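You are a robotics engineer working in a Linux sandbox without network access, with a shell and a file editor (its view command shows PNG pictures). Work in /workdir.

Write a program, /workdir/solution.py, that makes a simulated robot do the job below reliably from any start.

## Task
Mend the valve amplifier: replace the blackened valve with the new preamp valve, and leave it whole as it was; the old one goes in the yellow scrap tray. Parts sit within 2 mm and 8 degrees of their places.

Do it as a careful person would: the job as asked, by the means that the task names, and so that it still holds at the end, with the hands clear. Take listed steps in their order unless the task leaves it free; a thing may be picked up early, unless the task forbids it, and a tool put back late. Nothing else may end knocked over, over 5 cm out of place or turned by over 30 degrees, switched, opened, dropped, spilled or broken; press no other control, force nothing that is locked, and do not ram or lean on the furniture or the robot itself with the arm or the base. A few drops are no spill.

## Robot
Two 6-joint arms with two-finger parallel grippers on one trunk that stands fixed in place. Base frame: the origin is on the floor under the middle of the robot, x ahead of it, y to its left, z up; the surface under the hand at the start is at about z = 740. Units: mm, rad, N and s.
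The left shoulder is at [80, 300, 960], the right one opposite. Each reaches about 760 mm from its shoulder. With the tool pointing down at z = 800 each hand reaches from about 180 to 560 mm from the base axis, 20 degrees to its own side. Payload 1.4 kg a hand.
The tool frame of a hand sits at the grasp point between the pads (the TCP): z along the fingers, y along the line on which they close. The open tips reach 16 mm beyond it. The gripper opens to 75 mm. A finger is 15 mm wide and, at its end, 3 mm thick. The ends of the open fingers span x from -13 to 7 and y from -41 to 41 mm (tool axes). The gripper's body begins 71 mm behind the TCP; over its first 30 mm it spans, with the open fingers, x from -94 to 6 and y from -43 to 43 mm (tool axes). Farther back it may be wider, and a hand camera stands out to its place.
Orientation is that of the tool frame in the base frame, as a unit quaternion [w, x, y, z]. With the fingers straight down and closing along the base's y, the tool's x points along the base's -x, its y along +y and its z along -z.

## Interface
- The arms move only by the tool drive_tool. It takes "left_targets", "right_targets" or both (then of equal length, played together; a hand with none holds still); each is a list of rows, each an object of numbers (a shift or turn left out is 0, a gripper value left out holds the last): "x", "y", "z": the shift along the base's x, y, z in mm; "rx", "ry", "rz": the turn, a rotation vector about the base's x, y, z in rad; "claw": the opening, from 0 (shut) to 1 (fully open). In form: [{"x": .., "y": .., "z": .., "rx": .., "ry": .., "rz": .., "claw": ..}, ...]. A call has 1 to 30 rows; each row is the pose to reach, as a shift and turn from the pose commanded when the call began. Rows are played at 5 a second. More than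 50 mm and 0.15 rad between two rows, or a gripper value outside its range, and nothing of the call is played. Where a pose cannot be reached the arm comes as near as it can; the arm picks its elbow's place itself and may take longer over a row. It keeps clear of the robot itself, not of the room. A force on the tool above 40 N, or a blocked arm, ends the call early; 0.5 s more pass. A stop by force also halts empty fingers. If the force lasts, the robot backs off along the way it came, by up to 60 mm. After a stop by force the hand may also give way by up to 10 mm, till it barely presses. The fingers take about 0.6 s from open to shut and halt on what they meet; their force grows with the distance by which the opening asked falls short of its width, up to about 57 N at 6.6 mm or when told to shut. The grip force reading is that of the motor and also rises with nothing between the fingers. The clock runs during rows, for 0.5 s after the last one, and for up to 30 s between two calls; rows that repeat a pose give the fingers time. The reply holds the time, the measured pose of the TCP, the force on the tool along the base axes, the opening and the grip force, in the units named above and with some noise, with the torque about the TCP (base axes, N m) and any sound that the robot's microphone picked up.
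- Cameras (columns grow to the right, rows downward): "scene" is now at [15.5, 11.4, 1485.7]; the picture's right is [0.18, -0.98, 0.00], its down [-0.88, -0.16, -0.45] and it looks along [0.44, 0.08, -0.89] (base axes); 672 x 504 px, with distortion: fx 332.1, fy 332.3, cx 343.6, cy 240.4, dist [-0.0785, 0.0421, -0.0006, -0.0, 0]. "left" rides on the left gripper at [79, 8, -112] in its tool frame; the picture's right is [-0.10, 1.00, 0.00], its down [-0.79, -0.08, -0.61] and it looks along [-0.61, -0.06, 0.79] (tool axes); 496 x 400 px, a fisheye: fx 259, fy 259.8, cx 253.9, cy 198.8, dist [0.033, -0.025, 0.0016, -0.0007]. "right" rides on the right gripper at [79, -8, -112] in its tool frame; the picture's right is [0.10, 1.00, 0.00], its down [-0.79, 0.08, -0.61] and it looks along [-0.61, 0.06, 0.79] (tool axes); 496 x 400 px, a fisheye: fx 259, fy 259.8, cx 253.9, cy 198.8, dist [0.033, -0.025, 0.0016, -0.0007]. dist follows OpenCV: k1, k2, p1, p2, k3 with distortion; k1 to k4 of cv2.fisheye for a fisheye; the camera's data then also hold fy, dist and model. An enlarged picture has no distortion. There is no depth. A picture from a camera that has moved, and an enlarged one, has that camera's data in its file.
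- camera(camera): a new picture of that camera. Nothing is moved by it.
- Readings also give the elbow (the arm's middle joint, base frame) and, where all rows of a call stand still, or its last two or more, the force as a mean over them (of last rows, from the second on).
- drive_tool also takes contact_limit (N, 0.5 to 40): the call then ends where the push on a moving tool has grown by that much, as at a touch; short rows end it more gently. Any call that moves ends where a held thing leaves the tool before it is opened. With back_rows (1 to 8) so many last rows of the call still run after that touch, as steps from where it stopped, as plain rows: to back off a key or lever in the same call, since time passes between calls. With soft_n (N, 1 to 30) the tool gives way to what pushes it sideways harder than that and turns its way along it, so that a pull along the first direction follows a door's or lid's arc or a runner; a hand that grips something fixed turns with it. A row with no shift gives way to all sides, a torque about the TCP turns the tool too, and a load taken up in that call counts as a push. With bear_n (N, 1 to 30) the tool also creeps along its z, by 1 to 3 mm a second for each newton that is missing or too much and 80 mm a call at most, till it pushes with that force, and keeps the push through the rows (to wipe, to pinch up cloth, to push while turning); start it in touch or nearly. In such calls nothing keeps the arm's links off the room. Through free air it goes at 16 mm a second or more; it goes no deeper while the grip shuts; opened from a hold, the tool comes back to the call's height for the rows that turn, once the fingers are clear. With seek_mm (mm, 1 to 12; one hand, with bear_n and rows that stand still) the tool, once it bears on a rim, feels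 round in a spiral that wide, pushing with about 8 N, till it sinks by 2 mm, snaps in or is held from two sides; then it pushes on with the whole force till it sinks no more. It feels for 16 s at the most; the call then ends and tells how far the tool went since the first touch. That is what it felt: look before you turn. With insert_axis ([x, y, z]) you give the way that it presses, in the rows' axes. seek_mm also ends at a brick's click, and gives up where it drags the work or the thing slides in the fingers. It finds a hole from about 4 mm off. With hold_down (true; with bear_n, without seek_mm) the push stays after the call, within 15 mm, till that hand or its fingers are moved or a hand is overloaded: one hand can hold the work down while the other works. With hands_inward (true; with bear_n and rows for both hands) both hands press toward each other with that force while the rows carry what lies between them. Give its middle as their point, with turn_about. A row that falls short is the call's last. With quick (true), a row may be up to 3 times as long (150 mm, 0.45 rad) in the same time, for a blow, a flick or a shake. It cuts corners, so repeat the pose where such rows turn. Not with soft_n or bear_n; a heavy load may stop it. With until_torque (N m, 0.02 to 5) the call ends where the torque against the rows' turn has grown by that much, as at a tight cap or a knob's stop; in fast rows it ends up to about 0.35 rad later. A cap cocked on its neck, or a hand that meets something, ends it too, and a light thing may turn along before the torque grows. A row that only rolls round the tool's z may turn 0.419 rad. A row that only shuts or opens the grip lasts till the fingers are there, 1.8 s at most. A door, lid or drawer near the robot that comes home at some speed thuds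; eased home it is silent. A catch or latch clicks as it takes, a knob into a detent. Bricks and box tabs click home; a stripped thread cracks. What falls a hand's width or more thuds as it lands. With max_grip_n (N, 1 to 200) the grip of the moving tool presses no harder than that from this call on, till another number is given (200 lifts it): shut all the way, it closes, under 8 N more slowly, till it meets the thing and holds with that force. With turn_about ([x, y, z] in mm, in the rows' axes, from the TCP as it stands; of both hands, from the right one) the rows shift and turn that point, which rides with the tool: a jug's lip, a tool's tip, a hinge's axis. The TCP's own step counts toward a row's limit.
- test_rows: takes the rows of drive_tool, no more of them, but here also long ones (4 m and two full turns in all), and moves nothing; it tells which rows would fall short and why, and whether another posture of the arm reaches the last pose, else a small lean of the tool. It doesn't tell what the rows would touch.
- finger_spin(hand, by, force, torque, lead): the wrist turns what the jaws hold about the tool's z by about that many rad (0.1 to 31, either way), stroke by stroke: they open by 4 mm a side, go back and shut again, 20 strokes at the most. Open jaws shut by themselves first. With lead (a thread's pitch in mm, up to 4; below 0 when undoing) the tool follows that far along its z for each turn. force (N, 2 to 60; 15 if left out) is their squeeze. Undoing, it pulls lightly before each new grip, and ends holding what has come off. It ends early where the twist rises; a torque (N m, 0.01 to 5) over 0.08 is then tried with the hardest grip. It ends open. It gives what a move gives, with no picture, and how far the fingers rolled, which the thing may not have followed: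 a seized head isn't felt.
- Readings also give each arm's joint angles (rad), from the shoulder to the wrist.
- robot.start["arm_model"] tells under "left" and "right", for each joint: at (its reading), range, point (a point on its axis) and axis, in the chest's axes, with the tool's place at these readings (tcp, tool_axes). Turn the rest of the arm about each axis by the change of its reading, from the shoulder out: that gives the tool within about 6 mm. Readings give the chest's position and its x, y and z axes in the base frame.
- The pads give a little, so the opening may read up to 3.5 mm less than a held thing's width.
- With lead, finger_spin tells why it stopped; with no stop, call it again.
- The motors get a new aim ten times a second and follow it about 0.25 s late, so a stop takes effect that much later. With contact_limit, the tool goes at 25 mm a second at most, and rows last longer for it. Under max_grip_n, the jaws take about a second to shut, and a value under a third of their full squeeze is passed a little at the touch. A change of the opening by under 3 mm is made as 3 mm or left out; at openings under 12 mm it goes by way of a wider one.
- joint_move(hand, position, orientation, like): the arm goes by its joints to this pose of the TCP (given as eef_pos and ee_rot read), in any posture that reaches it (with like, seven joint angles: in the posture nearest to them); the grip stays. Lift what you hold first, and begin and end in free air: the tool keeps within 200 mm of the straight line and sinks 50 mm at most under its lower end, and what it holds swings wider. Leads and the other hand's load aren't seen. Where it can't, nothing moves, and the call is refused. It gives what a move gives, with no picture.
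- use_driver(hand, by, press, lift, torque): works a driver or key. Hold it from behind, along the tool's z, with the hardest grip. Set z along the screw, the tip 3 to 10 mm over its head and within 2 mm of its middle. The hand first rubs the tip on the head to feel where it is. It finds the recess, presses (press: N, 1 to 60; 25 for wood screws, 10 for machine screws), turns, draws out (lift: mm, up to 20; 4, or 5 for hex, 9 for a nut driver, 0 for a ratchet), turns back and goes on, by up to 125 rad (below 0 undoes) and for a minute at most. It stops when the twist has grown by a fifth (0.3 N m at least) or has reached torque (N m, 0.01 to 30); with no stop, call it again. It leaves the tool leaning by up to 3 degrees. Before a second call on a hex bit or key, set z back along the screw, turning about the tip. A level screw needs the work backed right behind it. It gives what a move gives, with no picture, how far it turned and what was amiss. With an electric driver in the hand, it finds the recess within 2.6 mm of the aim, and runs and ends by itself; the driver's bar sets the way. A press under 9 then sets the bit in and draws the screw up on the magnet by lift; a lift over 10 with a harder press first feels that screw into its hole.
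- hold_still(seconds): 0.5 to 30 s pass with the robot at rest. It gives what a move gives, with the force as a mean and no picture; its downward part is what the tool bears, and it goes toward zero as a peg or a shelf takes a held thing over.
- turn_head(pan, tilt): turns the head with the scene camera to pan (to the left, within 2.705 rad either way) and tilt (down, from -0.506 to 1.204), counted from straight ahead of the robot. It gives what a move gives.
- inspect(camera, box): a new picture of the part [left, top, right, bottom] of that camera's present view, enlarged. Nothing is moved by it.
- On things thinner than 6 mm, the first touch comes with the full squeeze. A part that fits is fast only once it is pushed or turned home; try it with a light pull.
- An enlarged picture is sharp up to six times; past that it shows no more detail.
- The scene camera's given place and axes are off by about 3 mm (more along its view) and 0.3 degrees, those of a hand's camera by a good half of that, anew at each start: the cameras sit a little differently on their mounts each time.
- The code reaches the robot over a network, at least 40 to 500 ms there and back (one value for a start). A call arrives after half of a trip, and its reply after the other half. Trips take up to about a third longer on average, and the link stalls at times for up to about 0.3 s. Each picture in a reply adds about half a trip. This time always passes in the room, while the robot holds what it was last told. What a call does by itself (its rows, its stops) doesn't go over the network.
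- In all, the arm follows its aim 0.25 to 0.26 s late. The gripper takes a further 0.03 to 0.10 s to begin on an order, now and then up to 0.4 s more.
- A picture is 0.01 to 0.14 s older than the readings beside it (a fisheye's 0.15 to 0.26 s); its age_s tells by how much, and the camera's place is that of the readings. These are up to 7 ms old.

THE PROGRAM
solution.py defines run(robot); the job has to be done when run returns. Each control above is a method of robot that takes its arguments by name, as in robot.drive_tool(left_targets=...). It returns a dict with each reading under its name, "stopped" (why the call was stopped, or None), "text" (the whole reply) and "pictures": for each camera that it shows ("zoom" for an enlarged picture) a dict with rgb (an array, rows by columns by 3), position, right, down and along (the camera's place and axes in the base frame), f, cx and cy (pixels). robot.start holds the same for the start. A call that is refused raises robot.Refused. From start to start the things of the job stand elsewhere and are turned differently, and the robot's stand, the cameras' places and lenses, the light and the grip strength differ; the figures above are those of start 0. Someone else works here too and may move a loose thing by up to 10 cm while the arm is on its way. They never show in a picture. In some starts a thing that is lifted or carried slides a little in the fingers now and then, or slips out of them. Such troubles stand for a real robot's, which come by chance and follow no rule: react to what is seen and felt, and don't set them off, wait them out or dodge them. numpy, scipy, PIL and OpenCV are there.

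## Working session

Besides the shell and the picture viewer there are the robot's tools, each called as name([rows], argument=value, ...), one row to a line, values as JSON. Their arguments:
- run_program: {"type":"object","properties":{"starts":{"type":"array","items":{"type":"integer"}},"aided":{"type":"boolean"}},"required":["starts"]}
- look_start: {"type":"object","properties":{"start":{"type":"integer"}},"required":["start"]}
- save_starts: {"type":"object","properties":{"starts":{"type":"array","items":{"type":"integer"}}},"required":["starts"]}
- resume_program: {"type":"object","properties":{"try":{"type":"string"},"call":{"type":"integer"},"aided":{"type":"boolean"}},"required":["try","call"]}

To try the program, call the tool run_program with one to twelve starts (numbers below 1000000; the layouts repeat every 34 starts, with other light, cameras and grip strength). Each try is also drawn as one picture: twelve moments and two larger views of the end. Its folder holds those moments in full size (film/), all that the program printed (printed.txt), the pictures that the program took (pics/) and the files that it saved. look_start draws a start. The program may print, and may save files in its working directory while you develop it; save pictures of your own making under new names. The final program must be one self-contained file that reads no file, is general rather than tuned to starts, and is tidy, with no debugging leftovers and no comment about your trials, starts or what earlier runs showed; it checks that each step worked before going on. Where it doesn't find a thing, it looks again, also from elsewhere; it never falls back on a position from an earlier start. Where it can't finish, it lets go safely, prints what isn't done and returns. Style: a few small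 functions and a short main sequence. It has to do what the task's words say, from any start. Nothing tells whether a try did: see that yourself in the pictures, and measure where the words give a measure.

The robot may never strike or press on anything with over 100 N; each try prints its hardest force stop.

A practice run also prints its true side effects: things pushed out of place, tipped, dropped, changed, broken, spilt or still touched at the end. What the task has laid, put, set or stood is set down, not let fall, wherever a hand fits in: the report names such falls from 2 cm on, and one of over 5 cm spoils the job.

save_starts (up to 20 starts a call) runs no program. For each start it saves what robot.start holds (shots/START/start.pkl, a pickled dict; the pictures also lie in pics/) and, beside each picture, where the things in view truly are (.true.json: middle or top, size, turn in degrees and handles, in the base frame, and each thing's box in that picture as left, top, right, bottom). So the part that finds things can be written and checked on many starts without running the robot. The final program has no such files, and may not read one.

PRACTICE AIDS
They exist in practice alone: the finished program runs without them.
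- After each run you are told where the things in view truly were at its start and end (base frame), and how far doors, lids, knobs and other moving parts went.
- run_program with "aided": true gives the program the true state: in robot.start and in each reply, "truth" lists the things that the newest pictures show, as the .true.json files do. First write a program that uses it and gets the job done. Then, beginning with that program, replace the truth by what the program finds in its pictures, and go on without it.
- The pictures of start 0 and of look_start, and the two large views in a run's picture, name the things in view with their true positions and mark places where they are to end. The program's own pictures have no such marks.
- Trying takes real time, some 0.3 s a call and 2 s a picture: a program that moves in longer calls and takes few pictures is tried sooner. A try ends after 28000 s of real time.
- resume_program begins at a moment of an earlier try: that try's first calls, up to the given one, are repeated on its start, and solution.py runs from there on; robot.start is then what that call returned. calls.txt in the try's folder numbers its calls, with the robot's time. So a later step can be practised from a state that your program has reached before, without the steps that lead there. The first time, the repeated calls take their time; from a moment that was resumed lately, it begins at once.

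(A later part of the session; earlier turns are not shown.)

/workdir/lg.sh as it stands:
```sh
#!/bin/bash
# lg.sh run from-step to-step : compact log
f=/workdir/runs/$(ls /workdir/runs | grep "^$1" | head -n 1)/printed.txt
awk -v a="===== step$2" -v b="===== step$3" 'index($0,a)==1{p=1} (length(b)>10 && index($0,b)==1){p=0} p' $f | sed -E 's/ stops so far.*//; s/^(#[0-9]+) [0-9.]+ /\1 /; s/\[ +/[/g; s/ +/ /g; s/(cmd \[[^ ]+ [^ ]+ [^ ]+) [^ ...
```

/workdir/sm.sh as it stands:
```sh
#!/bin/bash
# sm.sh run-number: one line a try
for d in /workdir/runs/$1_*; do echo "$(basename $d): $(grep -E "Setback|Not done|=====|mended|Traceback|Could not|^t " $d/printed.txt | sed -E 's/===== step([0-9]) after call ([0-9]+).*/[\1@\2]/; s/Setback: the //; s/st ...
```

run_program(starts=[144,145,146,147,148,149,150,151,152,153,154,155], aided=true)

```text
start 144: the program ran to its end; ended at 442 s after 298 calls; force stops 0; side effects: none; picture: runs/036_start144/film.png
truly, at the start (base frame, mm): valve cage middle [377.0, 30.0, 861.0], turned -90.0 degrees; preamp valve middle [425.0, 276.0, 784.0], turned -96.0 degrees; power valve middle [377.0, 30.0, 833.0], turned -90.0 degrees; rectifier valve middle [377.0, -40.0, 829.0], turned -90.0 degrees; shield can middle [377.0, 100.0, 835.0], turned -90.0 degrees; yellow scrap tray top [442.0, -253.0, 744.0], turned -93.0 degrees; valve stand middle [425.0, 276.0, 752.0], turned -96.0 degrees; yellow scrap tray middle [442.0, -253.0, 755.0], turned -93.0 degrees; valve amplifier middle [400.0, 30.0, 800.0], turned -90.0 degrees; leaflet middle [667.0, 29.0, 873.0], turned -80.0 degrees
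truly, at the end (base frame, mm): valve cage middle [377.0, 30.0, 861.0], turned -90.0 degrees; power valve middle [377.0, 30.0, 833.0], turned -90.0 degrees; rectifier valve middle [377.0, -40.0, 829.0], turned -90.0 degrees; shield can middle [377.0, 100.0, 835.0], turned -90.0 degrees; blackened valve middle [454.0, -246.0, 760.0], turned -85.0 degrees; yellow scrap tray top [442.0, -253.0, 744.0], turned -93.0 degrees; valve stand middle [425.0, 276.0, 752.0], turned -96.0 degrees; yellow scrap tray middle [442.0, -253.0, 755.0], turned -93.0 degrees

start 145: the program ran to its end; ended at 429 s after 280 calls; force stops 0; side effects: none; picture: runs/036_start145/film.png
truly, at the start (base frame, mm): valve cage middle [427.0, -20.0, 861.0], turned -90.0 degrees; preamp valve middle [480.0, 210.0, 784.0], turned -90.0 degrees; power valve middle [427.0, -20.0, 833.0], turned -90.0 degrees; rectifier valve middle [427.0, -90.0, 829.0], turned -90.0 degrees; shield can middle [427.0, 50.0, 835.0], turned -90.0 degrees; yellow scrap tray top [484.0, -270.0, 744.0], turned -75.0 degrees; yellow scrap tray middle [484.0, -270.0, 755.0], turned -75.0 degrees; valve stand middle [480.0, 210.0, 752.0], turned -90.0 degrees; valve amplifier middle [450.0, -20.0, 800.0], turned -90.0 degrees; leaflet middle [736.0, -40.0, 873.0], turned -78.0 degrees
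truly, at the end (base frame, mm): valve cage middle [427.0, -21.0, 861.0], turned -90.0 degrees; power valve middle [427.0, -20.0, 833.0], turned -90.0 degrees; rectifier valve middle [427.0, -90.0, 829.0], turned -90.0 degrees; shield can middle [427.0, 50.0, 835.0], turned -89.0 degrees; blackened valve middle [487.0, -268.0, 760.0], turned -79.0 degrees; yellow scrap tray top [484.0, -270.0, 744.0], turned -75.0 degrees; yellow scrap tray middle [484.0, -270.0, 755.0], turned -75.0 degrees; valve stand middle [480.0, 210.0, 752.0], turned -90.0 degrees

start 146: the program ran to its end; ended at 452 s after 281 calls; force stops 0; side effects: none; picture: runs/036_start146/film.png
truly, at the start (base frame, mm): valve cage middle [427.0, 30.0, 861.0], turned -90.0 degrees; preamp valve middle [474.0, 288.0, 784.0], turned -84.0 degrees; power valve middle [427.0, 30.0, 833.0], turned -90.0 degrees; rectifier valve middle [427.0, -40.0, 829.0], turned -90.0 degrees; shield can middle [427.0, 100.0, 835.0], turned -90.0 degrees; yellow scrap tray top [484.0, -222.0, 744.0], turned -97.0 degrees; valve stand middle [474.0, 288.0, 752.0], turned -84.0 degrees; yellow scrap tray middle [484.0, -222.0, 755.0], turned -97.0 degrees; valve amplifier middle [450.0, 30.0, 800.0], turned -90.0 degrees; leaflet middle [696.0, -60.0, 873.0], turned -81.0 degrees
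truly, at the end (base frame, mm): valve cage middle [427.0, 30.0, 861.0], turned -90.0 degrees; power valve middle [427.0, 30.0, 833.0], turned -90.0 degrees; rectifier valve middle [427.0, -40.0, 829.0], turned -90.0 degrees; shield can middle [427.0, 100.0, 835.0], turned -89.0 degrees; blackened valve middle [490.0, -219.0, 760.0], turned -81.0 degrees; yellow scrap tray top [484.0, -222.0, 744.0], turned -97.0 degrees; valve stand middle [474.0, 287.0, 752.0], turned -84.0 degrees; yellow scrap tray middle [484.0, -222.0, 755.0], turned -97.0 degrees

start 147: the program ran to its end; ended at 545 s after 286 calls; force stops 0; side effects: none; picture: runs/036_start147/film.png
truly, at the start (base frame, mm): valve cage middle [477.0, 80.0, 861.0], turned -90.0 degrees; preamp valve middle [524.0, 309.0, 784.0], turned -86.0 degrees; power valve middle [477.0, 80.0, 833.0], turned -90.0 degrees; rectifier valve middle [477.0, 10.0, 829.0], turned -90.0 degrees; shield can middle [477.0, 150.0, 835.0], turned -90.0 degrees; yellow scrap tray top [570.0, -213.0, 744.0], turned -106.0 degrees; valve stand middle [524.0, 309.0, 752.0], turned -86.0 degrees; yellow scrap tray middle [570.0, -213.0, 755.0], turned -106.0 degrees; valve amplifier middle [500.0, 80.0, 800.0], turned -90.0 degrees; leaflet middle [740.0, 139.0, 873.0], turned -98.0 degrees
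truly, at the end (base frame, mm): valve cage middle [477.0, 79.0, 861.0], turned -90.0 degrees; power valve middle [477.0, 80.0, 833.0], turned -90.0 degrees; rectifier valve middle [477.0, 10.0, 829.0], turned -90.0 degrees; shield can middle [477.0, 150.0, 835.0], turned -90.0 degrees; blackened valve middle [576.0, -213.0, 760.0], turned -78.0 degrees; yellow scrap tray top [570.0, -213.0, 744.0], turned -106.0 degrees; valve stand middle [524.0, 309.0, 752.0], turned -86.0 degrees; yellow scrap tray middle [570.0, -213.0, 755.0], turned -106.0 degrees

start 148: the program ran to its end; ended at 432 s after 273 calls; force stops 0; side effects: none; picture: runs/036_start148/film.png
truly, at the start (base frame, mm): valve cage middle [377.0, 30.0, 861.0], turned -90.0 degrees; preamp valve middle [423.0, 269.0, 784.0], turned -87.0 degrees; power valve middle [377.0, 30.0, 833.0], turned -90.0 degrees; rectifier valve middle [377.0, -40.0, 829.0], turned -90.0 degrees; shield can middle [377.0, 100.0, 835.0], turned -90.0 degrees; yellow scrap tray top [444.0, -244.0, 744.0], turned -80.0 degrees; valve stand middle [423.0, 269.0, 752.0], turned -87.0 degrees; yellow scrap tray middle [444.0, -244.0, 755.0], turned -80.0 degrees; valve amplifier middle [400.0, 30.0, 800.0], turned -90.0 degrees; leaflet middle [642.0, 49.0, 873.0], turned -86.0 degrees
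truly, at the end (base frame, mm): valve cage middle [377.0, 30.0, 861.0], turned -90.0 degrees; power valve middle [377.0, 30.0, 833.0], turned -90.0 degrees; rectifier valve middle [377.0, -40.0, 829.0], turned -90.0 degrees; shield can middle [377.0, 100.0, 835.0], turned -90.0 degrees; blackened valve middle [446.0, -242.0, 760.0], turned -82.0 degrees; yellow scrap tray top [444.0, -244.0, 744.0], turned -80.0 degrees; valve stand middle [423.0, 269.0, 752.0], turned -87.0 degrees; yellow scrap tray middle [444.0, -244.0, 755.0], turned -80.0 degrees

start 149: the program ran to its end; ended at 711 s after 332 calls; force stops 0; side effects: va cage is still touched; picture: runs/036_start149/film.png
truly, at the start (base frame, mm): valve cage middle [377.0, 80.0, 861.0], turned -90.0 degrees; preamp valve middle [430.0, 310.0, 784.0], turned -90.0 degrees; power valve middle [377.0, 80.0, 833.0], turned -90.0 degrees; rectifier valve middle [377.0, 10.0, 829.0], turned -90.0 degrees; shield can middle [377.0, 150.0, 835.0], turned -90.0 degrees; yellow scrap tray top [435.0, -201.0, 744.0], turned -89.0 degrees; valve stand middle [430.0, 310.0, 752.0], turned -90.0 degrees; yellow scrap tray middle [435.0, -201.0, 755.0], turned -89.0 degrees; valve amplifier middle [400.0, 80.0, 800.0], turned -90.0 degrees; leaflet middle [644.0, -23.0, 873.0], turned -80.0 degrees
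truly, at the end (base frame, mm): valve cage middle [209.0, -96.0, 809.0], turned -90.0 degrees; preamp valve middle [377.0, 150.0, 824.0], turned -90.0 degrees; power valve middle [377.0, 80.0, 833.0], turned -90.0 degrees; rectifier valve middle [377.0, 10.0, 829.0], turned -90.0 degrees; shield can middle [377.0, 150.0, 835.0], turned -90.0 degrees; blackened valve middle [436.0, -195.0, 759.0], turned -76.0 degrees; yellow scrap tray top [435.0, -201.0, 744.0], turned -89.0 degrees; valve stand middle [430.0, 310.0, 752.0], turned -90.0 degrees; yellow scrap tray middle [435.0, -201.0, 755.0], turned -89.0 degrees; valve amplifier middle [400.0, 80.0, 800.0], turned -90.0 degrees

start 150: the program ran to its end; ended at 192 s after 103 calls; force stops 0; side effects: none; picture: runs/036_start150/film.png
truly, at the start (base frame, mm): valve cage middle [427.0, 30.0, 861.0], turned -90.0 degrees; preamp valve middle [477.0, 279.0, 784.0], turned -87.0 degrees; power valve middle [427.0, 30.0, 833.0], turned -90.0 degrees; rectifier valve middle [427.0, -40.0, 829.0], turned -90.0 degrees; shield can middle [427.0, 100.0, 835.0], turned -90.0 degrees; yellow scrap tray top [488.0, -266.0, 744.0], turned -91.0 degrees; valve stand middle [477.0, 279.0, 752.0], turned -87.0 degrees; yellow scrap tray middle [488.0, -266.0, 755.0], turned -91.0 degrees; valve amplifier middle [450.0, 30.0, 800.0], turned -90.0 degrees
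truly, at the end (base frame, mm): valve cage middle [294.0, -139.0, 799.0], turned -90.0 degrees; preamp valve middle [477.0, 279.0, 784.0], turned -87.0 degrees; power valve middle [427.0, 30.0, 833.0], turned -90.0 degrees; rectifier valve middle [427.0, -40.0, 829.0], turned -90.0 degrees; shield can middle [321.0, 209.0, 773.0], turned 148.0 degrees; blackened valve middle [427.0, 100.0, 824.0], turned -90.0 degrees; yellow scrap tray top [488.0, -266.0, 744.0], turned -91.0 degrees; valve stand middle [477.0, 279.0, 752.0], turned -87.0 degrees; yellow scrap tray middle [488.0, -266.0, 755.0], turned -91.0 degrees

start 151: the program ran to its end; ended at 524 s after 295 calls; force stops 0; side effects: none; picture: runs/036_start151/film.png
truly, at the start (base frame, mm): valve cage middle [377.0, 130.0, 861.0], turned -90.0 degrees; preamp valve middle [423.0, 379.0, 784.0], turned -102.0 degrees; power valve middle [377.0, 130.0, 833.0], turned -90.0 degrees; rectifier valve middle [377.0, 60.0, 829.0], turned -90.0 degrees; shield can middle [377.0, 200.0, 835.0], turned -90.0 degrees; yellow scrap tray top [467.0, -150.0, 744.0], turned -115.0 degrees; valve stand middle [423.0, 379.0, 752.0], turned -102.0 degrees; valve amplifier middle [400.0, 130.0, 800.0], turned -90.0 degrees; yellow scrap tray middle [467.0, -150.0, 755.0], turned -115.0 degrees; leaflet middle [674.0, 203.0, 873.0], turned -84.0 degrees
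truly, at the end (base frame, mm): valve cage middle [377.0, 129.0, 861.0], turned -90.0 degrees; power valve middle [377.0, 130.0, 833.0], turned -90.0 degrees; rectifier valve middle [377.0, 60.0, 829.0], turned -90.0 degrees; shield can middle [377.0, 200.0, 835.0], turned -90.0 degrees; blackened valve middle [475.0, -149.0, 760.0], turned -79.0 degrees; yellow scrap tray top [467.0, -150.0, 744.0], turned -115.0 degrees; valve stand middle [424.0, 380.0, 752.0], turned -102.0 degrees; valve amplifier middle [400.0, 130.0, 800.0], turned -90.0 degrees; yellow scrap tray middle [467.0, -150.0, 755.0], turned -115.0 degrees

start 152: the program ran to its end; ended at 493 s after 277 calls; force stops 0; side effects: none; picture: runs/036_start152/film.png
truly, at the start (base frame, mm): valve cage middle [377.0, 80.0, 861.0], turned -90.0 degrees; preamp valve middle [425.0, 318.0, 784.0], turned -88.0 degrees; power valve middle [377.0, 80.0, 833.0], turned -90.0 degrees; rectifier valve middle [377.0, 10.0, 829.0], turned -90.0 degrees; shield can middle [377.0, 150.0, 835.0], turned -90.0 degrees; yellow scrap tray top [436.0, -211.0, 744.0], turned -87.0 degrees; valve stand middle [425.0, 318.0, 752.0], turned -88.0 degrees; yellow scrap tray middle [436.0, -211.0, 755.0], turned -87.0 degrees; valve amplifier middle [400.0, 80.0, 800.0], turned -90.0 degrees; leaflet middle [648.0, 39.0, 873.0], turned -80.0 degrees
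truly, at the end (base frame, mm): valve cage middle [377.0, 80.0, 861.0], turned -90.0 degrees; power valve middle [377.0, 80.0, 833.0], turned -90.0 degrees; rectifier valve middle [377.0, 10.0, 829.0], turned -90.0 degrees; shield can middle [377.0, 150.0, 835.0], turned -91.0 degrees; blackened valve middle [441.0, -209.0, 760.0], turned -78.0 degrees; yellow scrap tray top [436.0, -211.0, 744.0], turned -87.0 degrees; valve stand middle [425.0, 317.0, 752.0], turned -88.0 degrees; yellow scrap tray middle [436.0, -211.0, 755.0], turned -87.0 degrees; valve amplifier middle [400.0, 80.0, 800.0], turned -90.0 degrees

start 153: the program ran to its end; ended at 388 s after 272 calls; force stops 0; side effects: none; picture: runs/036_start153/film.png
truly, at the start (base frame, mm): valve cage middle [427.0, 30.0, 861.0], turned -90.0 degrees; preamp valve middle [478.0, 303.0, 784.0], turned -91.0 degrees; power valve middle [427.0, 30.0, 833.0], turned -90.0 degrees; shield can middle [427.0, 100.0, 835.0], turned -90.0 degrees; yellow scrap tray top [513.0, -267.0, 744.0], turned -90.0 degrees; valve stand middle [478.0, 303.0, 752.0], turned -91.0 degrees; yellow scrap tray middle [513.0, -267.0, 755.0], turned -90.0 degrees; valve amplifier middle [450.0, 30.0, 800.0], turned -90.0 degrees; leaflet middle [724.0, -51.0, 873.0], turned -103.0 degrees
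truly, at the end (base frame, mm): valve cage middle [427.0, 30.0, 861.0], turned -90.0 degrees; power valve middle [427.0, 30.0, 833.0], turned -90.0 degrees; rectifier valve middle [427.0, -40.0, 829.0], turned -90.0 degrees; shield can middle [427.0, 100.0, 835.0], turned -90.0 degrees; blackened valve middle [516.0, -262.0, 760.0], turned -80.0 degrees; yellow scrap tray top [513.0, -267.0, 744.0], turned -90.0 degrees; valve stand middle [478.0, 303.0, 752.0], turned -91.0 degrees; yellow scrap tray middle [513.0, -267.0, 755.0], turned -90.0 degrees

start 154: the program ran to its end; ended at 570 s after 293 calls; force stops 0; side effects: none; picture: runs/036_start154/film.png
truly, at the start (base frame, mm): valve cage middle [377.0, 30.0, 861.0], turned -90.0 degrees; preamp valve middle [432.0, 297.0, 784.0], turned -97.0 degrees; power valve middle [377.0, 30.0, 833.0], turned -90.0 degrees; rectifier valve middle [377.0, -40.0, 829.0], turned -90.0 degrees; shield can middle [377.0, 100.0, 835.0], turned -90.0 degrees; yellow scrap tray top [440.0, -240.0, 744.0], turned -90.0 degrees; valve stand middle [432.0, 297.0, 752.0], turned -97.0 degrees; yellow scrap tray middle [440.0, -240.0, 755.0], turned -90.0 degrees; valve amplifier middle [400.0, 30.0, 800.0], turned -90.0 degrees; leaflet middle [674.0, 50.0, 873.0], turned -109.0 degrees
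truly, at the end (base frame, mm): valve cage middle [377.0, 29.0, 861.0], turned -90.0 degrees; power valve middle [377.0, 30.0, 833.0], turned -90.0 degrees; rectifier valve middle [377.0, -40.0, 829.0], turned -90.0 degrees; shield can middle [377.0, 100.0, 835.0], turned -90.0 degrees; blackened valve middle [448.0, -239.0, 760.0], turned -83.0 degrees; yellow scrap tray top [440.0, -240.0, 744.0], turned -90.0 degrees; valve stand middle [432.0, 297.0, 752.0], turned -97.0 degrees; yellow scrap tray middle [440.0, -240.0, 755.0], turned -90.0 degrees

start 155: the program ran to its end; ended at 427 s after 289 calls; force stops 0; side effects: none; picture: runs/036_start155/film.png
truly, at the start (base frame, mm): valve cage middle [427.0, 80.0, 861.0], turned -90.0 degrees; preamp valve middle [474.0, 316.0, 784.0], turned -82.0 degrees; power valve middle [427.0, 80.0, 833.0], turned -90.0 degrees; rectifier valve middle [427.0, 10.0, 829.0], turned -90.0 degrees; shield can middle [427.0, 150.0, 835.0], turned -90.0 degrees; yellow scrap tray top [536.0, -218.0, 744.0], turned -60.0 degrees; valve stand middle [474.0, 316.0, 752.0], turned -82.0 degrees; yellow scrap tray middle [536.0, -218.0, 755.0], turned -60.0 degrees; valve amplifier middle [450.0, 80.0, 800.0], turned -90.0 degrees; leaflet middle [694.0, 181.0, 873.0], turned -95.0 degrees
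truly, at the end (base frame, mm): valve cage middle [427.0, 80.0, 861.0], turned -90.0 degrees; power valve middle [427.0, 80.0, 833.0], turned -90.0 degrees; rectifier valve middle [427.0, 10.0, 829.0], turned -90.0 degrees; shield can middle [427.0, 150.0, 835.0], turned -91.0 degrees; blackened valve middle [537.0, -200.0, 759.0], turned -76.0 degrees; yellow scrap tray top [536.0, -218.0, 744.0], turned -60.0 degrees; valve stand middle [474.0, 316.0, 752.0], turned -82.0 degrees; yellow scrap tray middle [536.0, -218.0, 755.0], turned -60.0 degrees; valve amplifier middle [450.0, 80.0, 800.0], turned -90.0 degrees
```

```bash
cd /workdir && ./sm.sh 036; ./lg.sh 036_start150 1 | cut -c1-200 | tail -62
```

```text
036_start144: [0@0] [1@50] [2@94] [3@131] [4@182] shield can is not to be seen where it was looked for. [5@249] The amplifier is mended. t None cpu 71 
036_start145: [0@0] [1@46] [2@86] [3@124] [4@170] [5@233] The amplifier is mended. t None cpu 56 
036_start146: [0@0] [1@44] [2@84] [3@123] [4@168] shield can is not to be seen where it was looked for. [5@237] The amplifier is mended. t None cpu 64 
036_start147: [0@0] [1@49] [2@90] [3@129] [4@178] [5@240] The amplifier is mended. t None cpu 55 
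036_start148: [0@0] [1@45] [2@84] [3@120] [4@166] [5@227] The amplifier is mended. t None cpu 54 
036_start149: [0@0] cage slipped out of the left hand. [1@70] [2@105] [3@147] [4@194] [5@255] cage slipped out of the left hand. cage is not to be seen where it was looked for. cage is not to be seen where it was looked for. cage is not to be seen where it was looked for. cage is not to be seen where it was looked for. cage is not to be seen where it was looked for. Not done: put the cage back on. t 710.4 cpu 201 
036_start150: [0@0] [1@46] shield can slipped out of the left hand. shield can is not to be seen where it was looked for. shield can is not to be seen where it was looked for. shield can is not to be seen where it was looked for. shield can is not to be seen where it was looked for. shield can is not to be seen where it was looked for. Not done: take the shield can off; put the blackened valve in the scrap tray; press the new valve into its socket; press the shield can back on; put the cage back on. t None cpu 79 
036_start151: [0@0] [1@53] [2@99] [3@143] [4@191] [5@250] The amplifier is mended. t None cpu 52 
036_start152: [0@0] [1@46] [2@89] [3@127] [4@175] [5@232] The amplifier is mended. t None cpu 62 
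036_start153: [0@0] [1@51] [2@89] [3@124] [4@170] [5@227] The amplifier is mended. t None cpu 55 
036_start154: [0@0] cage slipped out of the left hand. [1@70] [2@111] [3@149] [4@194] [5@250] The amplifier is mended. t None cpu 76 
036_start155: [0@0] [1@52] [2@92] [3@130] [4@179] [5@235] The amplifier is mended. t None cpu 63 
 truth shield [342, 325, 915] -74 1
 fit20 anchor<see_load<carry<put_aside [426.2 28.3 804.1 -0.1 0.1 -0.9] d [-5. -5.4 -1.3 -0.1 0.1 -0.9] share 0.77 n 61
 fit21 anchor<see_load<carry<put_aside [426.6 27.7 803.6 -0.2 -0. -0.9] d [-4.6 -5.9 -1.8 -0.2 -0. -0.9] share 0.81 n 61
 fit22 anchor<see_load<carry<put_aside [426.9 27.3 803.2 -0.2 -0.2 -0.9] d [-4.3 -6.4 -2.2 -0.2 -0.2 -0.9] share 0.86 n 60
 fit23 see_load<carry<put_aside [346.7 327.3 881.6 -0.3 -1.4 -74.1] d [-1. 0.9 -3.6 -1.6 -0.5 0. ] share 0.73 n 112
 fit24 best<see_load<carry<put_aside [346.7 327.2 881.6 -0.3 -1.4 -74.2] d [0.5 1.2 11.2 -2. -0.8 -0. ] share 0.76 n 113
#65 l move<settle<carry<put_aside [344.2 318.3 854.6] cmd [0. -4.2 -68.2] short [2. 2.9 -4.5] F [2.1 0.6 0.9] w 10.9 0.0 heard: thud stopped in row 7 (left hand): the held thing left the tool; the com
Setback: the shield can slipped out of the left hand.
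--- survey step1 after call 65
#66 l move<rise<travel<park<survey [344.7 318.8 948.6] cmd [0. 0. 95.4] short [-0.5 -0.5 1.4] F [0.6 -0.7 -1.5] w 0.0 11.4
#67 l move<travel<park<survey<survey [268.2 418.2 1000.1] cmd [-74.7 101.2 51.4] short [1.8 1.8 -0.1] F [1.5 1.2 -0.8] w 0.0 11.7
 truth shield [321, 209, 773] 238 180
 fit25 best<find<find<survey<survey [431. 35.7 804.6 0. 0. -0.1] d [-4. -24.3 2.6 0. 0. 17.9] share 0.82 n 384
 fit26 survey<survey [430.5 34.4 804.9 0. 0. -0. ] d [-0.5 -1.3 0.4 0. 0. 0.1] share 0.83 n 395
 fit27 best<look_for<locate [345.4 248.9 765.7 -92.2 54.5 88.4] d [-0.1 1.4 1.6 -2.1 -1.1 -1.1] share 0.03 n 14
 fit28 best<look_for<locate [395.9 236.2 763.6 118.1 12.3 -123. ] d [2.5 11.6 -0.5 -0.6 2.3 12.2] share 0.19 n 38
 fit29 best<look_for<locate [558.4 173.8 828.9 57.1 76.9 -57.9] d [1.2 -0.9 2.8 0.2 0.9 16. ] share 0.41 n 68
 fit30 look_for<locate [427.6 107.2 803.2 1.1 -0.7 -0.1] d [-3. 2.8 -1.7 1.1 -0.7 -0.1] share 0.12 n 29
 fit31 best<look_for<locate [387. 144.4 762.4 -13.3 89. 13.4] d [-8.7 4.1 -1.7 0.2 -0.2 -13. ] share 0.45 n 15
 fit32 best<look_for<locate [575.6 -306.7 763.5 57.6 75.7 -57.1] d [-13.3 -4.5 -0.6 -0. -0.5 15.9] share 0.00 n 6
 fit33 best<locate [558.4 173.8 828.9 57.1 76.9 -57.9] d [1.2 -0.9 2.8 0.2 0.9 16. ] share 0.41 n 68
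#76 l move<travel<fetch [571.6 136.6 953.2] cmd [301.2 -282.3 -50.1] short [-2.2 -0.7 -3.2] F [-6.7 2.4 -1.6] w 68.4 0.1
#77 l move<travel<fetch [565.5 136.6 901.6] cmd [-2.2 -0.7 -51.5] short [3.9 -0.7 0.1] F [0.1 1.4 2.2] w 68.4 0.1
 fit34 anchor<see<fetch [433.5 32. 801.8 -0.6 -0.6 0.1] d [3. -2.4 -3.2 -0.6 -0.6 0.1] share 0.81 n 203
 fit35 best<see<fetch [555.4 170.9 828.3 53.2 78.4 -54.5] d [-3.1 -2.9 -0.6 -0.3 -0. 4.8] share 0.02 n 12
Setback: the shield can is not to be seen where it was looked for.
--- survey step1 after call 78
#79 l move<rise<travel<park<survey [567.5 136.1 944.9] cmd [0. 0. 45.4] short [-3.9 1.6 5.1] F [0.8 -0.2 -0.9] w 68.4 0.1
#80 l move<travel<park<survey<survey [269.8 424.2 1002.6] cmd [-297.5 283.9 55.1] short [0.2 -4.2 -2.6] F [-0.6 0. -1.3] w 68.4 0.1
 fit36 best<find<find<survey<survey [432.9 33.9 805.4 0. 0. -0. ] d [-2.1 -1.1 3.4 0. 0. -0. ] share 0.81 n 376
 fit37 survey<survey [431.7 32.9 805.7 0. 0. 0. ] d [-1.2 -1. 0.4 0. 0. 0.1] share 0.78 n 384
 fit38 best<look_for<locate [346.1 248.8 766.5 -92.2 54.4 88.7] d [0.6 1.3 1.6 -2.1 -1. -0.9] share 0.03 n 14
 fit39 best<look_for<locate [541.1 -320.2 760.1 5.4 87. -5.9] d [-11.2 7. -4.8 -0.3 -2.9 -7.3] share 0.09 n 26
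 fit40 best<look_for<locate [360.8 -251.6 764.3 -1.5 89.5 1.2] d [-1.9 1.3 -0.6 -0.2 -0.5 1.6] share 0.13 n 29
 fit41 best<locate [360.8 -251.6 764.3 -1.5 89.5 1.2] d [-1.9 1.3 -0.6 -0.2 -0.5 1.6] share 0.13 n 29
Setback: the shield can is not to be seen where it was looked for.
--- survey step1 after call 86
 fit42 best<find<find<survey<survey [432. 34.9 804.8 0. 0. 0.1] d [-3. -15.1 2.8 0. 0. 12.1] share 0.82 n 389
 fit43 survey<survey [431.2 33.7 805.4 0. 0. -0. ] d [-0.8 -1.2 0.6 0. 0. -0.1] share 0.77 n 368
 fit44 best<look_for<locate [345.9 249.4 765.9 -91.9 53.9 89.3] d [0.4 1.8 1.3 -1.6 -0.7 -0.6] share 0.03 n 14
 fit45 best<look_for<locate [358. -245.5 763.6 -14.5 89.5 13.6] d [-4.9 11.4 -1. -0.6 0.2 -12.2] share 0.02 n 15
 fit46 best<look_for<locate [556.7 -361.8 763. -16.8 88.4 16.3] d [-5.1 8.3 -1.6 -0.2 -0.6 -8.9] share 0.01 n 6
 fit47 best<locate [345.9 249.4 765.9 -91.9 53.9 89.3] d [0.4 1.8 1.3 -1.6 -0.7 -0.6] share 0.03 n 14
Setback: the shield can is not to be seen where it was looked for.
--- survey step1 after call 92
 fit48 best<find<find<survey<survey [430.9 35.8 804.8 0. 0. -0.1] d [-4.1 -24.2 2.8 0. 0. 17.9] share 0.80 n 379
 fit49 survey<survey [430.4 34.4 804.9 0. 0. -0. ] d [-0.5 -1.4 0.2 0. 0. 0.1] share 0.82 n 394
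 fit50 best<look_for<locate [345.2 249.6 765.1 -92.3 53.2 89.9] d [-0.3 2. 1. -1.4 -0.7 0.2] share 0.03 n 12
 fit51 best<locate [345.2 249.6 765.1 -92.3 53.2 89.9] d [-0.3 2. 1. -1.4 -0.7 0.2] share 0.03 n 12
Setback: the shield can is not to be seen where it was looked for.
--- survey step1 after call 96
 fit52 best<find<find<survey<survey [433.1 33.8 805.1 0. 0. -0. ] d [-1.9 -1.2 3.1 0. 0. -0. ] share 0.81 n 379
 fit53 survey<survey [431.8 33. 805.8 0. 0. 0. ] d [-1.3 -0.8 0.7 0. 0. 0.1] share 0.81 n 389
 fit54 best<look_for<locate [345.9 248.9 766.3 -92.3 53.9 89.2] d [0.4 1.3 1.4 -1.8 -0.9 -0.5] share 0.03 n 14
 fit55 best<look_for<locate [540.9 -320.1 760.4 5.4 87.1 -5.8] d [-10.7 6.8 -4.6 -0.3 -2.7 -7.2] share 0.08 n 25
 fit56 best<look_for<locate [360.9 -251.5 764.4 -1.5 89.3 1.5] d [-2. -0.7 -0.5 -0. -0.7 1.9] share 0.10 n 25
 fit57 best<look_for<locate [560.1 170.4 828.9 56.9 77.5 -56.7] d [-4.5 2.3 2. 0.8 0.6 16.9] share 0.39 n 59
 fit58 best<locate [560.1 170.4 828.9 56.9 77.5 -56.7] d [-4.5 2.3 2. 0.8 0.6 16.9] share 0.39 n 59
Setback: the shield can is not to be seen where it was looked for.
Not done: take the shield can off; put the blackened valve in the scrap tray; press the new valve into its socket; press the shield can back on; put the cage back on.
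t None cpu 79
 
```

View /workdir/runs/036_start150/film.png

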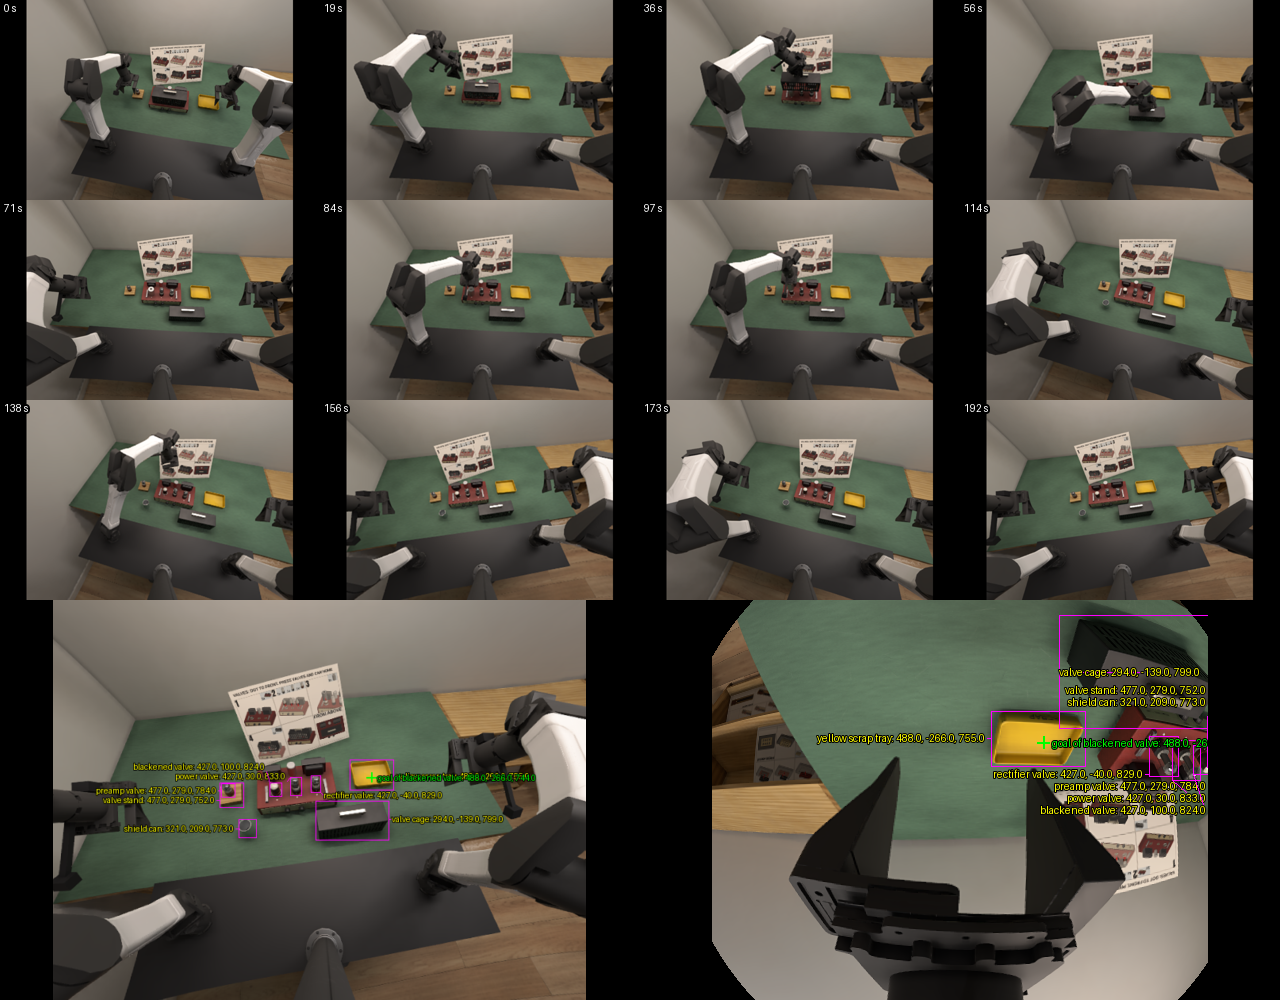

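```bash
cd /workdir && ./lg.sh 036_start149 5 | cut -c1-170 | grep -A26 "slipped" | head -34; ./lg.sh 036_start149 5 | grep -B6 "slipped" | cut -c1-170; ls runs/036_start150/pics | grep png | tr '\n' ' '; echo; ls runs/036_start149/pics | grep png | tail -40 | tr '\n' ' '; cat dev/env.py
```

```text
Setback: the cage slipped out of the left hand.
--- survey step5 after call 273
#274 l move<travel<park<survey<survey [268.4 417.4 1000.2] cmd [39.8 521.5 -31.1] short [1.6 2.6 -0.2] F [-1.1 -1.7 -1.9] w 0.0 41.8
 truth cage [209, -96, 809] 0 38
 fit108 best<find<find<survey<survey [375.6 82.1 807.8 0. 0. -0.1] d [-4.4 -7.9 5.8 0. 0. 5.9] share 0.82 n 364
 fit109 survey<survey [374.8 81.2 808.6 0. 0. -0.1] d [-0.8 -0.9 0.7 0. 0. -0. ] share 0.82 n 419
 fit110 best<look_for<locate [261. -94.3 782.1 -127.2 0.1 127.2] d [0.3 -0.8 0. -0. 0. 0. ] share 0.62 n 171
#279 r move<travel<tip_up [255.2 -115. 950.5] cmd [-15. 307.6 -52.7] short [-1.2 0.7 -0.5] F [-3.5 -2.5 -0.8] w 0.0 28.9
#280 r move<travel<tip_up [254.4 -113.9 910.5] cmd [-1.2 0.7 -42.9] short [-0.4 -0.4 -2.9] F [-0.7 -0.6 2.1] w 0.0 29.5
 fit111 anchor<see<tip_up [370.2 82.4 808. 0.3 1.4 0. ] d [-4.7 1.2 -0.6 0.3 1.4 0.1] share 0.82 n 345
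 fit112 best<see<tip_up [261. -101.4 777.8 126.6 -1.1 -127.9] d [-0. -7.1 -4.2 -0.5 0.6 -0.4] share 0.12 n 231
Setback: the cage is not to be seen where it was looked for.
--- survey step5 after call 281
#282 r move<rise<travel<park<survey [256.7 -114.2 945.5] cmd [0. 0. 40.8] short [-0.6 -0.1 4.5] F [-0.8 0.8 -2.3] w 0.0 28.3
#283 r move<travel<park<survey<survey [263.8 -417.7 1000.4] cmd [13.3 -305.8 54.5] short [6.2 -2.3 -0.4] F [-2.1 1.4 -1.6] w 0.0 28.9
 fit113 best<find<find<survey<survey [376. 82.5 809.1 0. 0. -0.1] d [11. 2.5 7.1 0. 0. 11.9] share 0.80 n 356
 fit114 survey<survey [375. 81.9 809.7 0. 0. -0.1] d [-1. -0.6 0.5 0. 0. 0. ] share 0.80 n 412
 fit115 best<look_for<locate [261.4 -92.8 783.2 -127.2 0.1 127.2] d [0.7 0.7 0. -0. 0. 0. ] share 0.53 n 164
 fit116 best<look_for<locate [457.2 -228.7 783.2 127. 0.7 -127. ] d [-7.3 0.2 0. 0. -0. 0.7] share 0.23 n 88
 fit117 best<look_for<locate [172.2 357.3 783.2 -127.2 0.1 127.2] d [-0.4 -2.2 0. -0. -0. 0. ] share 0.38 n 26
 fit118 look_for<locate [374.9 81.6 808.1 -1. -0.3 -5.5] d [-0.2 -0.3 -1.6 -1. -0.3 -5.3] share 0.12 n 31
 fit119 best<look_for<locate [357.2 100.3 757. 4.2 -7.3 1.4] d [-0.1 -7.8 9.3 4.2 -7.3 1.5] share 0.38 n 131
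 fit120 look_for<locate [375. 82.1 808.4 -1.1 -0.3 -4.8] d [-0.1 0.2 -1.3 -1.1 -0.3 -4.7] share 0.09 n 32
 fit121 best<look_for<locate [358.3 104.6 754.3 7.4 -7.3 2.6] d [-2.9 -7.2 6.6 7.4 -7.3 2.7] share 0.40 n 130
 fit122 best<look_for<locate [353.3 57.3 766.8 -0.1 -7.7 -0.2] d [-5.2 5.5 19.2 -0.1 -7.7 -0.1] share 0.54 n 148
 fit123 best<locate [261.4 -92.8 783.2 -127.2 0.1 127.2] d [0.7 0.7 0. -0. 0. 0. ] share 0.53 n 164
#293 r move<travel<tip_up [255.3 -114.6 950.4] cmd [-13.4 305. -50.4] short [-4.9 1.9 -0.4] F [-2.7 -2.3 -1.5] w 0.0 29.1
#268 l move<settle<fetch [226.1 -94.2 871.2] cmd [-0.4 -1. -23.4] short [-0.8 0.2 -0.7] F [-0.4 -0.2 2.6] w 61.1 0.1
#269 l set_opening<fetch [226.3 -94.7 870.7] cmd [0. 0. 0.] short [-0.2 0.5 0.5] F [0.9 -0.4 1.2] w 13.9 54.8
#270 l move<fetch [224.9 -93.1 872.9] cmd [0. 0. 8.] short [1.4 -1.6 5.8] F [2.1 -1.4 -5.6] w 13.9 54.9
#271 l move<fetch [224.5 -91.4 884. ] cmd [1.4 -1.6 13.8] short [1.8 -3.3 2.7] F [1.9 -3.3 -6.3] w 13.9 54.5
#272 l move<fetch [226.7 -94.1 899.2] cmd [1.8 -3.3 16.7] short [-0.4 -0.6 1.5] F [0.4 -0.4 -6.6] w 13.9 55.5
#273 l move<rise<carry<put_in_place [230.2 -101.5 1031.1] cmd [0. 0. 121.3] short [-3.5 7.4 -10.6] F [-0.6 0.4 -2.4] w 0.0 41.7 heard: thud stopped in row 12 (left hand):
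Setback: the cage slipped out of the left hand.
000_left.png 000_right.png 000_scene.png 007_scene.png 008_zoom.png 011_left.png 014_left.png 018_left.png 028_zoom.png 030_zoom.png 033_zoom.png 054_scene.png 055_zoom.png 056_zoom.png 059_scene.png 060_zoom.png 064_left.png 066_left.png 076_left.png 078_left.png 085_scene.png 086_zoom.png 087_zoom.png 088_zoom.png 090_zoom.png 091_zoom.png 093_zoom.png 097_left.png 102_scene.png 103_zoom.png 104_zoom.png 105_zoom.png 106_zoom.png 109_scene.png 110_zoom.png 111_zoom.png 112_zoom.png 113_zoom.png 116_scene.png 117_zoom.png 118_zoom.png 120_scene.png 121_zoom.png 122_zoom.png 123_zoom.png 124_zoom.png 125_zoom.png 
246_left.png 248_left.png 252_left.png 290_scene.png 291_zoom.png 293_scene.png 294_zoom.png 295_zoom.png 298_left.png 302_left.png 313_scene.png 314_zoom.png 315_zoom.png 318_right.png 322_scene.png 323_zoom.png 324_zoom.png 325_zoom.png 326_zoom.png 327_zoom.png 328_zoom.png 330_zoom.png 334_right.png 339_scene.png 340_zoom.png 341_zoom.png 345_right.png 349_scene.png 350_zoom.png 351_zoom.png 354_right.png 358_scene.png 359_zoom.png 360_zoom.png 361_zoom.png 362_zoom.png 363_zoom.png 364_zoom.png 365_zoom.png 370_right.png for f in ('p1_geom','p2_vis','p3_models','tools','bundle'): exec(open(f'/workdir/dev/{f}.py').read())
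def fits(run):
    out={}
    with open(f'/workdir/runs/{run}/fits.pkl','rb') as f:
        while True:
            try: n,w,d,model,guess,spread,pivot,around,spacing,r=pickle.load(f)
            except EOFError: return out
            v=View.__new__(View);v.__dict__.update(d)
            v.rgb=cv2.imread(f'/workdir/runs/{run}/view{v.tag}.png')[...,::-1].astype(np.float32)/.75
            out[n]=dict(where=w,view=v,model=[Solid(*s) for s in model],guess=guess,spread=spread,pivot=pivot,around=[] if isinstance(around,str) else [Solid(*s) for s in around],spacing=spacing,fit=Fit(*r))
```

```bash
cd /workdir && python3 - <<'EOF'
from PIL import Image
fs=['runs/036_start149/pics/315_zoom.png','runs/036_start149/pics/318_right.png','runs/036_start150/pics/088_zoom.png','runs/036_start150/pics/087_zoom.png']
ims=[Image.open(f).convert('RGB') for f in fs]
print([i.size for i in ims])
W=Image.new('RGB',(1280,960))
for k,i in enumerate(ims):
    W.paste(i.resize((640,480)),((k%2)*640,(k//2)*480))
W.save('/tmp/a.png')
EOF
cat dev/tools.py | head -40
```

```text
[(672, 506), (496, 400), (672, 506), (672, 506)]
import json,pickle,sys,os,glob
from PIL import Image
np.set_printoptions(precision=2,suppress=True,linewidth=170)
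def load(path):
    if not path.startswith('/'): path='/workdir/runs/'+path
    d=json.load(open(path.replace('.png','.json')));d['rgb']=np.array(Image.open(path).convert('RGB'));return d
def draw(view,model,T,k=2,around=(),spacing=4.,crop=None,im=None):
    if im is None: im=cv2.resize((255*np.clip(view.rgb/255,0,1)**.75).astype(np.uint8),None,fx=k,fy=k,interpolation=cv2.INTER_CUBIC)
    e=visible_edges(view,model,T,around,spacing)
    if len(e.points):
        f,w=nearest_edges(view,e,2)
        for p,a,b in zip(e.pixels,f,w):
            cv2.circle(im,tuple(np.rint(((p+.5)*k-.5)*16).astype(int)),int(8*k+4),(0,255,0) if b>.2 and abs(a)<1.2 else (255,255,0) if b>.2 else (255,0,255),-1,cv2.LINE_AA,4)
    if crop:
        lo=np.maximum(e.pixels.min(0)-crop,0)*k;hi=(e.pixels.max(0)+crop)*k;im=im[int(lo[1]):int(hi[1]),int(lo[0]):int(hi[0])]
    return im
def sheet(ims,cols,w,out='/workdir/pics/a.png',asp=.78,labels=None):
    h=int(w*asp);W=Image.new('RGB',(cols*w,-(-len(ims)//cols)*h))
    for i,im in enumerate(ims):
        im=Image.fromarray(im);k=min(w/im.width,h/im.height);im=np.array(im.resize((int(im.width*k),int(im.height*k)),Image.LANCZOS))
        if labels: cv2.putText(im,str(labels[i]),(3,14),0,.5,(0,255,255))
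        W.paste(Image.fromarray(im),((i%cols)*w,(i//cols)*h))
    W.save(out)
def show6(g): return np.r_[g[:3],g[3:]/DEG]
```

View /tmp/a.png

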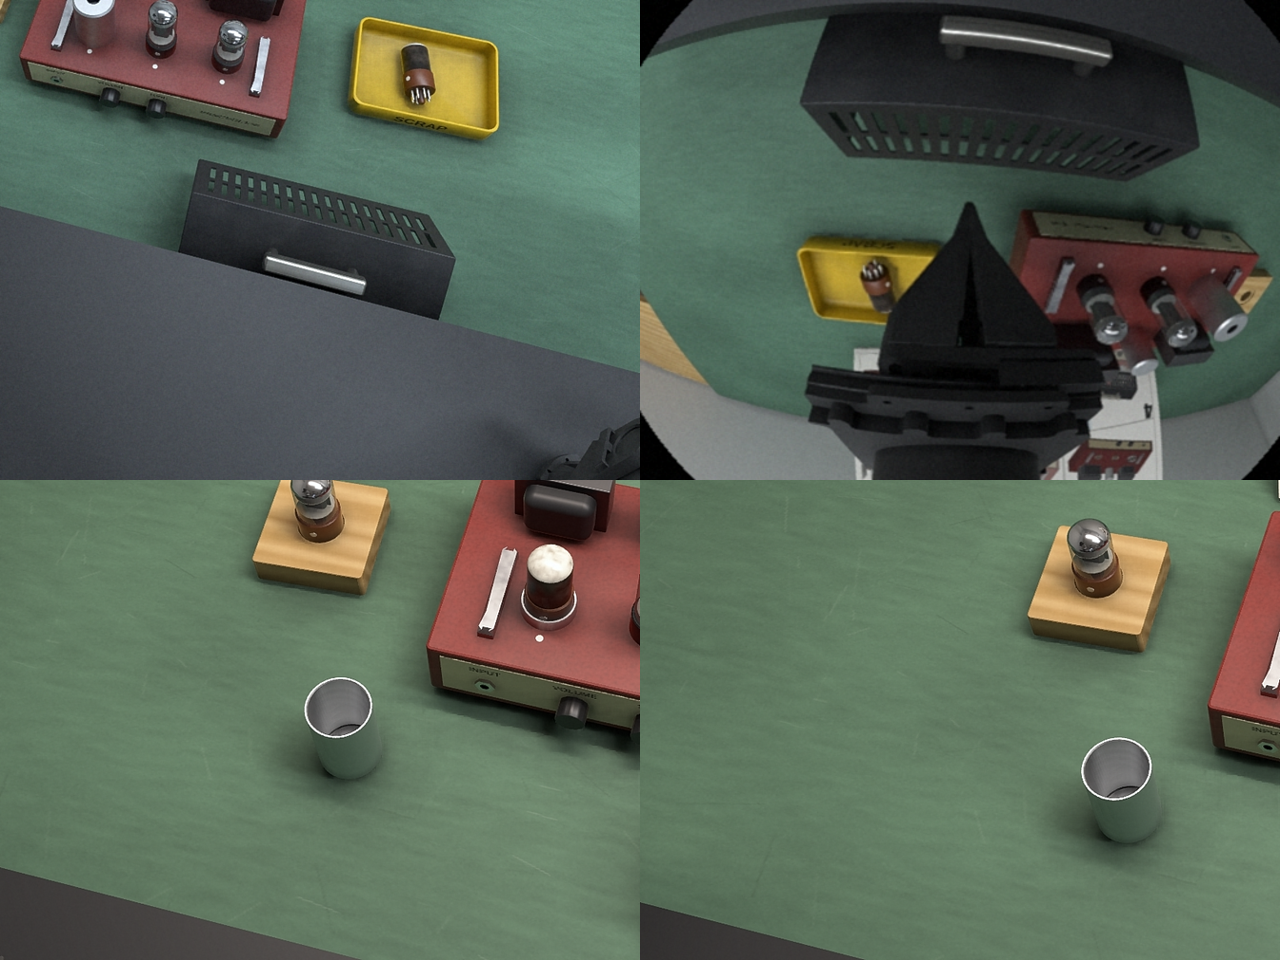

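```bash
cd /workdir && rm -rf dev_036 && cp -r dev dev_036 && grep -n "pins\|on_its_side\|\.lying\|lies(" dev/p[1-5]*.py dev/t_*.py dev/py_drop.py | cut -c1-170; cat dev/py_drop.py; cat resume.sh
```

```text
dev/p3_models.py:5:# its deck under the middle valve; a valve's is under its base, where the pins begin.
dev/p3_models.py:75:    pins: float             # how far they stand out under it
dev/p3_models.py:82:    def on_its_side(self):
dev/p3_models.py:87:CAGE_PART = Part("cage", CAGE, LYING_CAGE, np.eye(4), shift(-135, -170), height=118, pins=0,
dev/p3_models.py:89:CAN_PART = Part("shield can", CAN, LYING_CAN, SOCKET, shift(-85, 290) @ spin(Z, -75), height=65, pins=0,
dev/p3_models.py:91:OLD_VALVE = Part("blackened valve", SOOTY_VALVE, LYING_SOOTY_VALVE, SOCKET, shift(-100, -380), height=56, pins=13,
dev/p3_models.py:93:NEW_VALVE = Part("new valve", VALVE, LYING_VALVE, SOCKET, shift(-110, 180), height=56, pins=13,
dev/p5_job.py:89:                 (part.on_its_side(), part.lying, range(120, 241, 10), (5, 5, 0, 0, 0, 5))]
dev/p5_job.py:92:        rests = [(shift(z=part.pins), part.model, turns, (5, 5, 2, 0, 0, 10)),
dev/p5_job.py:93:                 (part.on_its_side(), part.lying, range(0, 360, 30), (5, 5, 3, 2.5, 2.5, 10))]
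dev/p5_job.py:124:def lies(T):
dev/p5_job.py:136:        return sure(found, name, 0.25 if lies(T) else 0.55)
dev/p5_job.py:185:    return part.lying if lies(T) else part.model
dev/p5_job.py:199:        if part is NEW_VALVE and not lies(T):
dev/p5_job.py:203:    if lies(T):
dev/p5_job.py:303:    spot = righting_spot(bench) @ arm.part.on_its_side()
dev/p5_job.py:330:    if lies(locate(bench, CAGE_PART)):
dev/p5_job.py:336:    if not lies(T):
dev/p5_job.py:343:    miss = gap(T, righting_spot(bench) @ part.on_its_side())
dev/p5_job.py:409:                if part is CAGE_PART and lies(T):
dev/p5_job.py:428:                rest = shift(z=arm.part.pins)
dev/p5_job.py:429:                if lies(arm.load):
dev/p5_job.py:430:                    rest = spin(Z, heading_of(inv(arm.part.aside) @ arm.load[:, 2])) @ arm.part.on_its_side()
dev/t_bench.py:29:            if done and last: print("RESULT", last, "FAIL" if lies(T) else "OK", T[:3, 3]); last = None
dev/t_bench.py:31:            if lies(T):
# ---- practice only: let a part fall on its way, to rehearse the recovery
DROP_CHOICES = [("shield can", 1), ("shield can", 2), ("blackened valve", 1), ("new valve", 1), ("new valve", 1)]
DROP = {}
_drive2 = Arm.drive
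def drive2(self, step, count=1, rest=1, opening=None, **o):
    if not DROP:
        rng = np.random.default_rng(int(self.robot.start["pictures"]["scene"]["rgb"][::7, ::7].astype(int).sum()) + DROP_SEED)
        name, nth = DROP_CHOICES[rng.integers(len(DROP_CHOICES))]
        span = {"shield can": 330, "blackened valve": 600, "new valve": 300, "cage": 430}[name]
        DROP.update(name=name, nth=nth, at=rng.uniform(40, span), way=0, was=False, done=False)
        print("DROP PLAN", DROP)
    mine = bool(self.part and self.part.name == DROP["name"])
    if mine and not DROP["was"]: DROP["nth"] -= 1; DROP["way"] = 0
    DROP["was"] = mine
    length = np.linalg.norm(step[:3])
    if mine and DROP["nth"] == 0 and not DROP["done"]:
        if DROP["way"] + length > DROP["at"]:
            DROP["done"] = True
            share = (DROP["at"] - DROP["way"]) / length
            _drive2(self, step * share, max(1, int(np.ceil(count * share))), 1)
            print("DROPPING", DROP["name"], "at", self.load[:3, 3])
            rows = [dict(claw=min(1, (self.width + 14) / 75))] * 4
            r = self.robot.drive_tool(**{self.side + "_targets": rows}); print([l for l in r["text"].split("\n") if "heard" in l])
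            rows = [dict(claw=0.0, z=0.0)] * 3
            self.robot.drive_tool(**{self.side + "_targets": rows})
            return _drive2(self, step * 0, 1, 1)
        DROP["way"] += length
    return _drive2(self, step, count, rest, opening, **o)
Arm.drive = drive2
DROP_SEED = 0
#!/bin/bash
# resume.sh run-prefix call [extra parts]
cd /workdir; read n c s <<< "$(grep -E "^[0-9] $2 " runs/$(ls runs | grep "^$1" | head -n 1)/states.txt | tail -n 1)"
echo "RESUME = ($n, $c, '$s')" > dev/t_tmp.py; shift; shift; ./build.sh pz_debug.py t_tmp.py $@; echo step $n call $c
```

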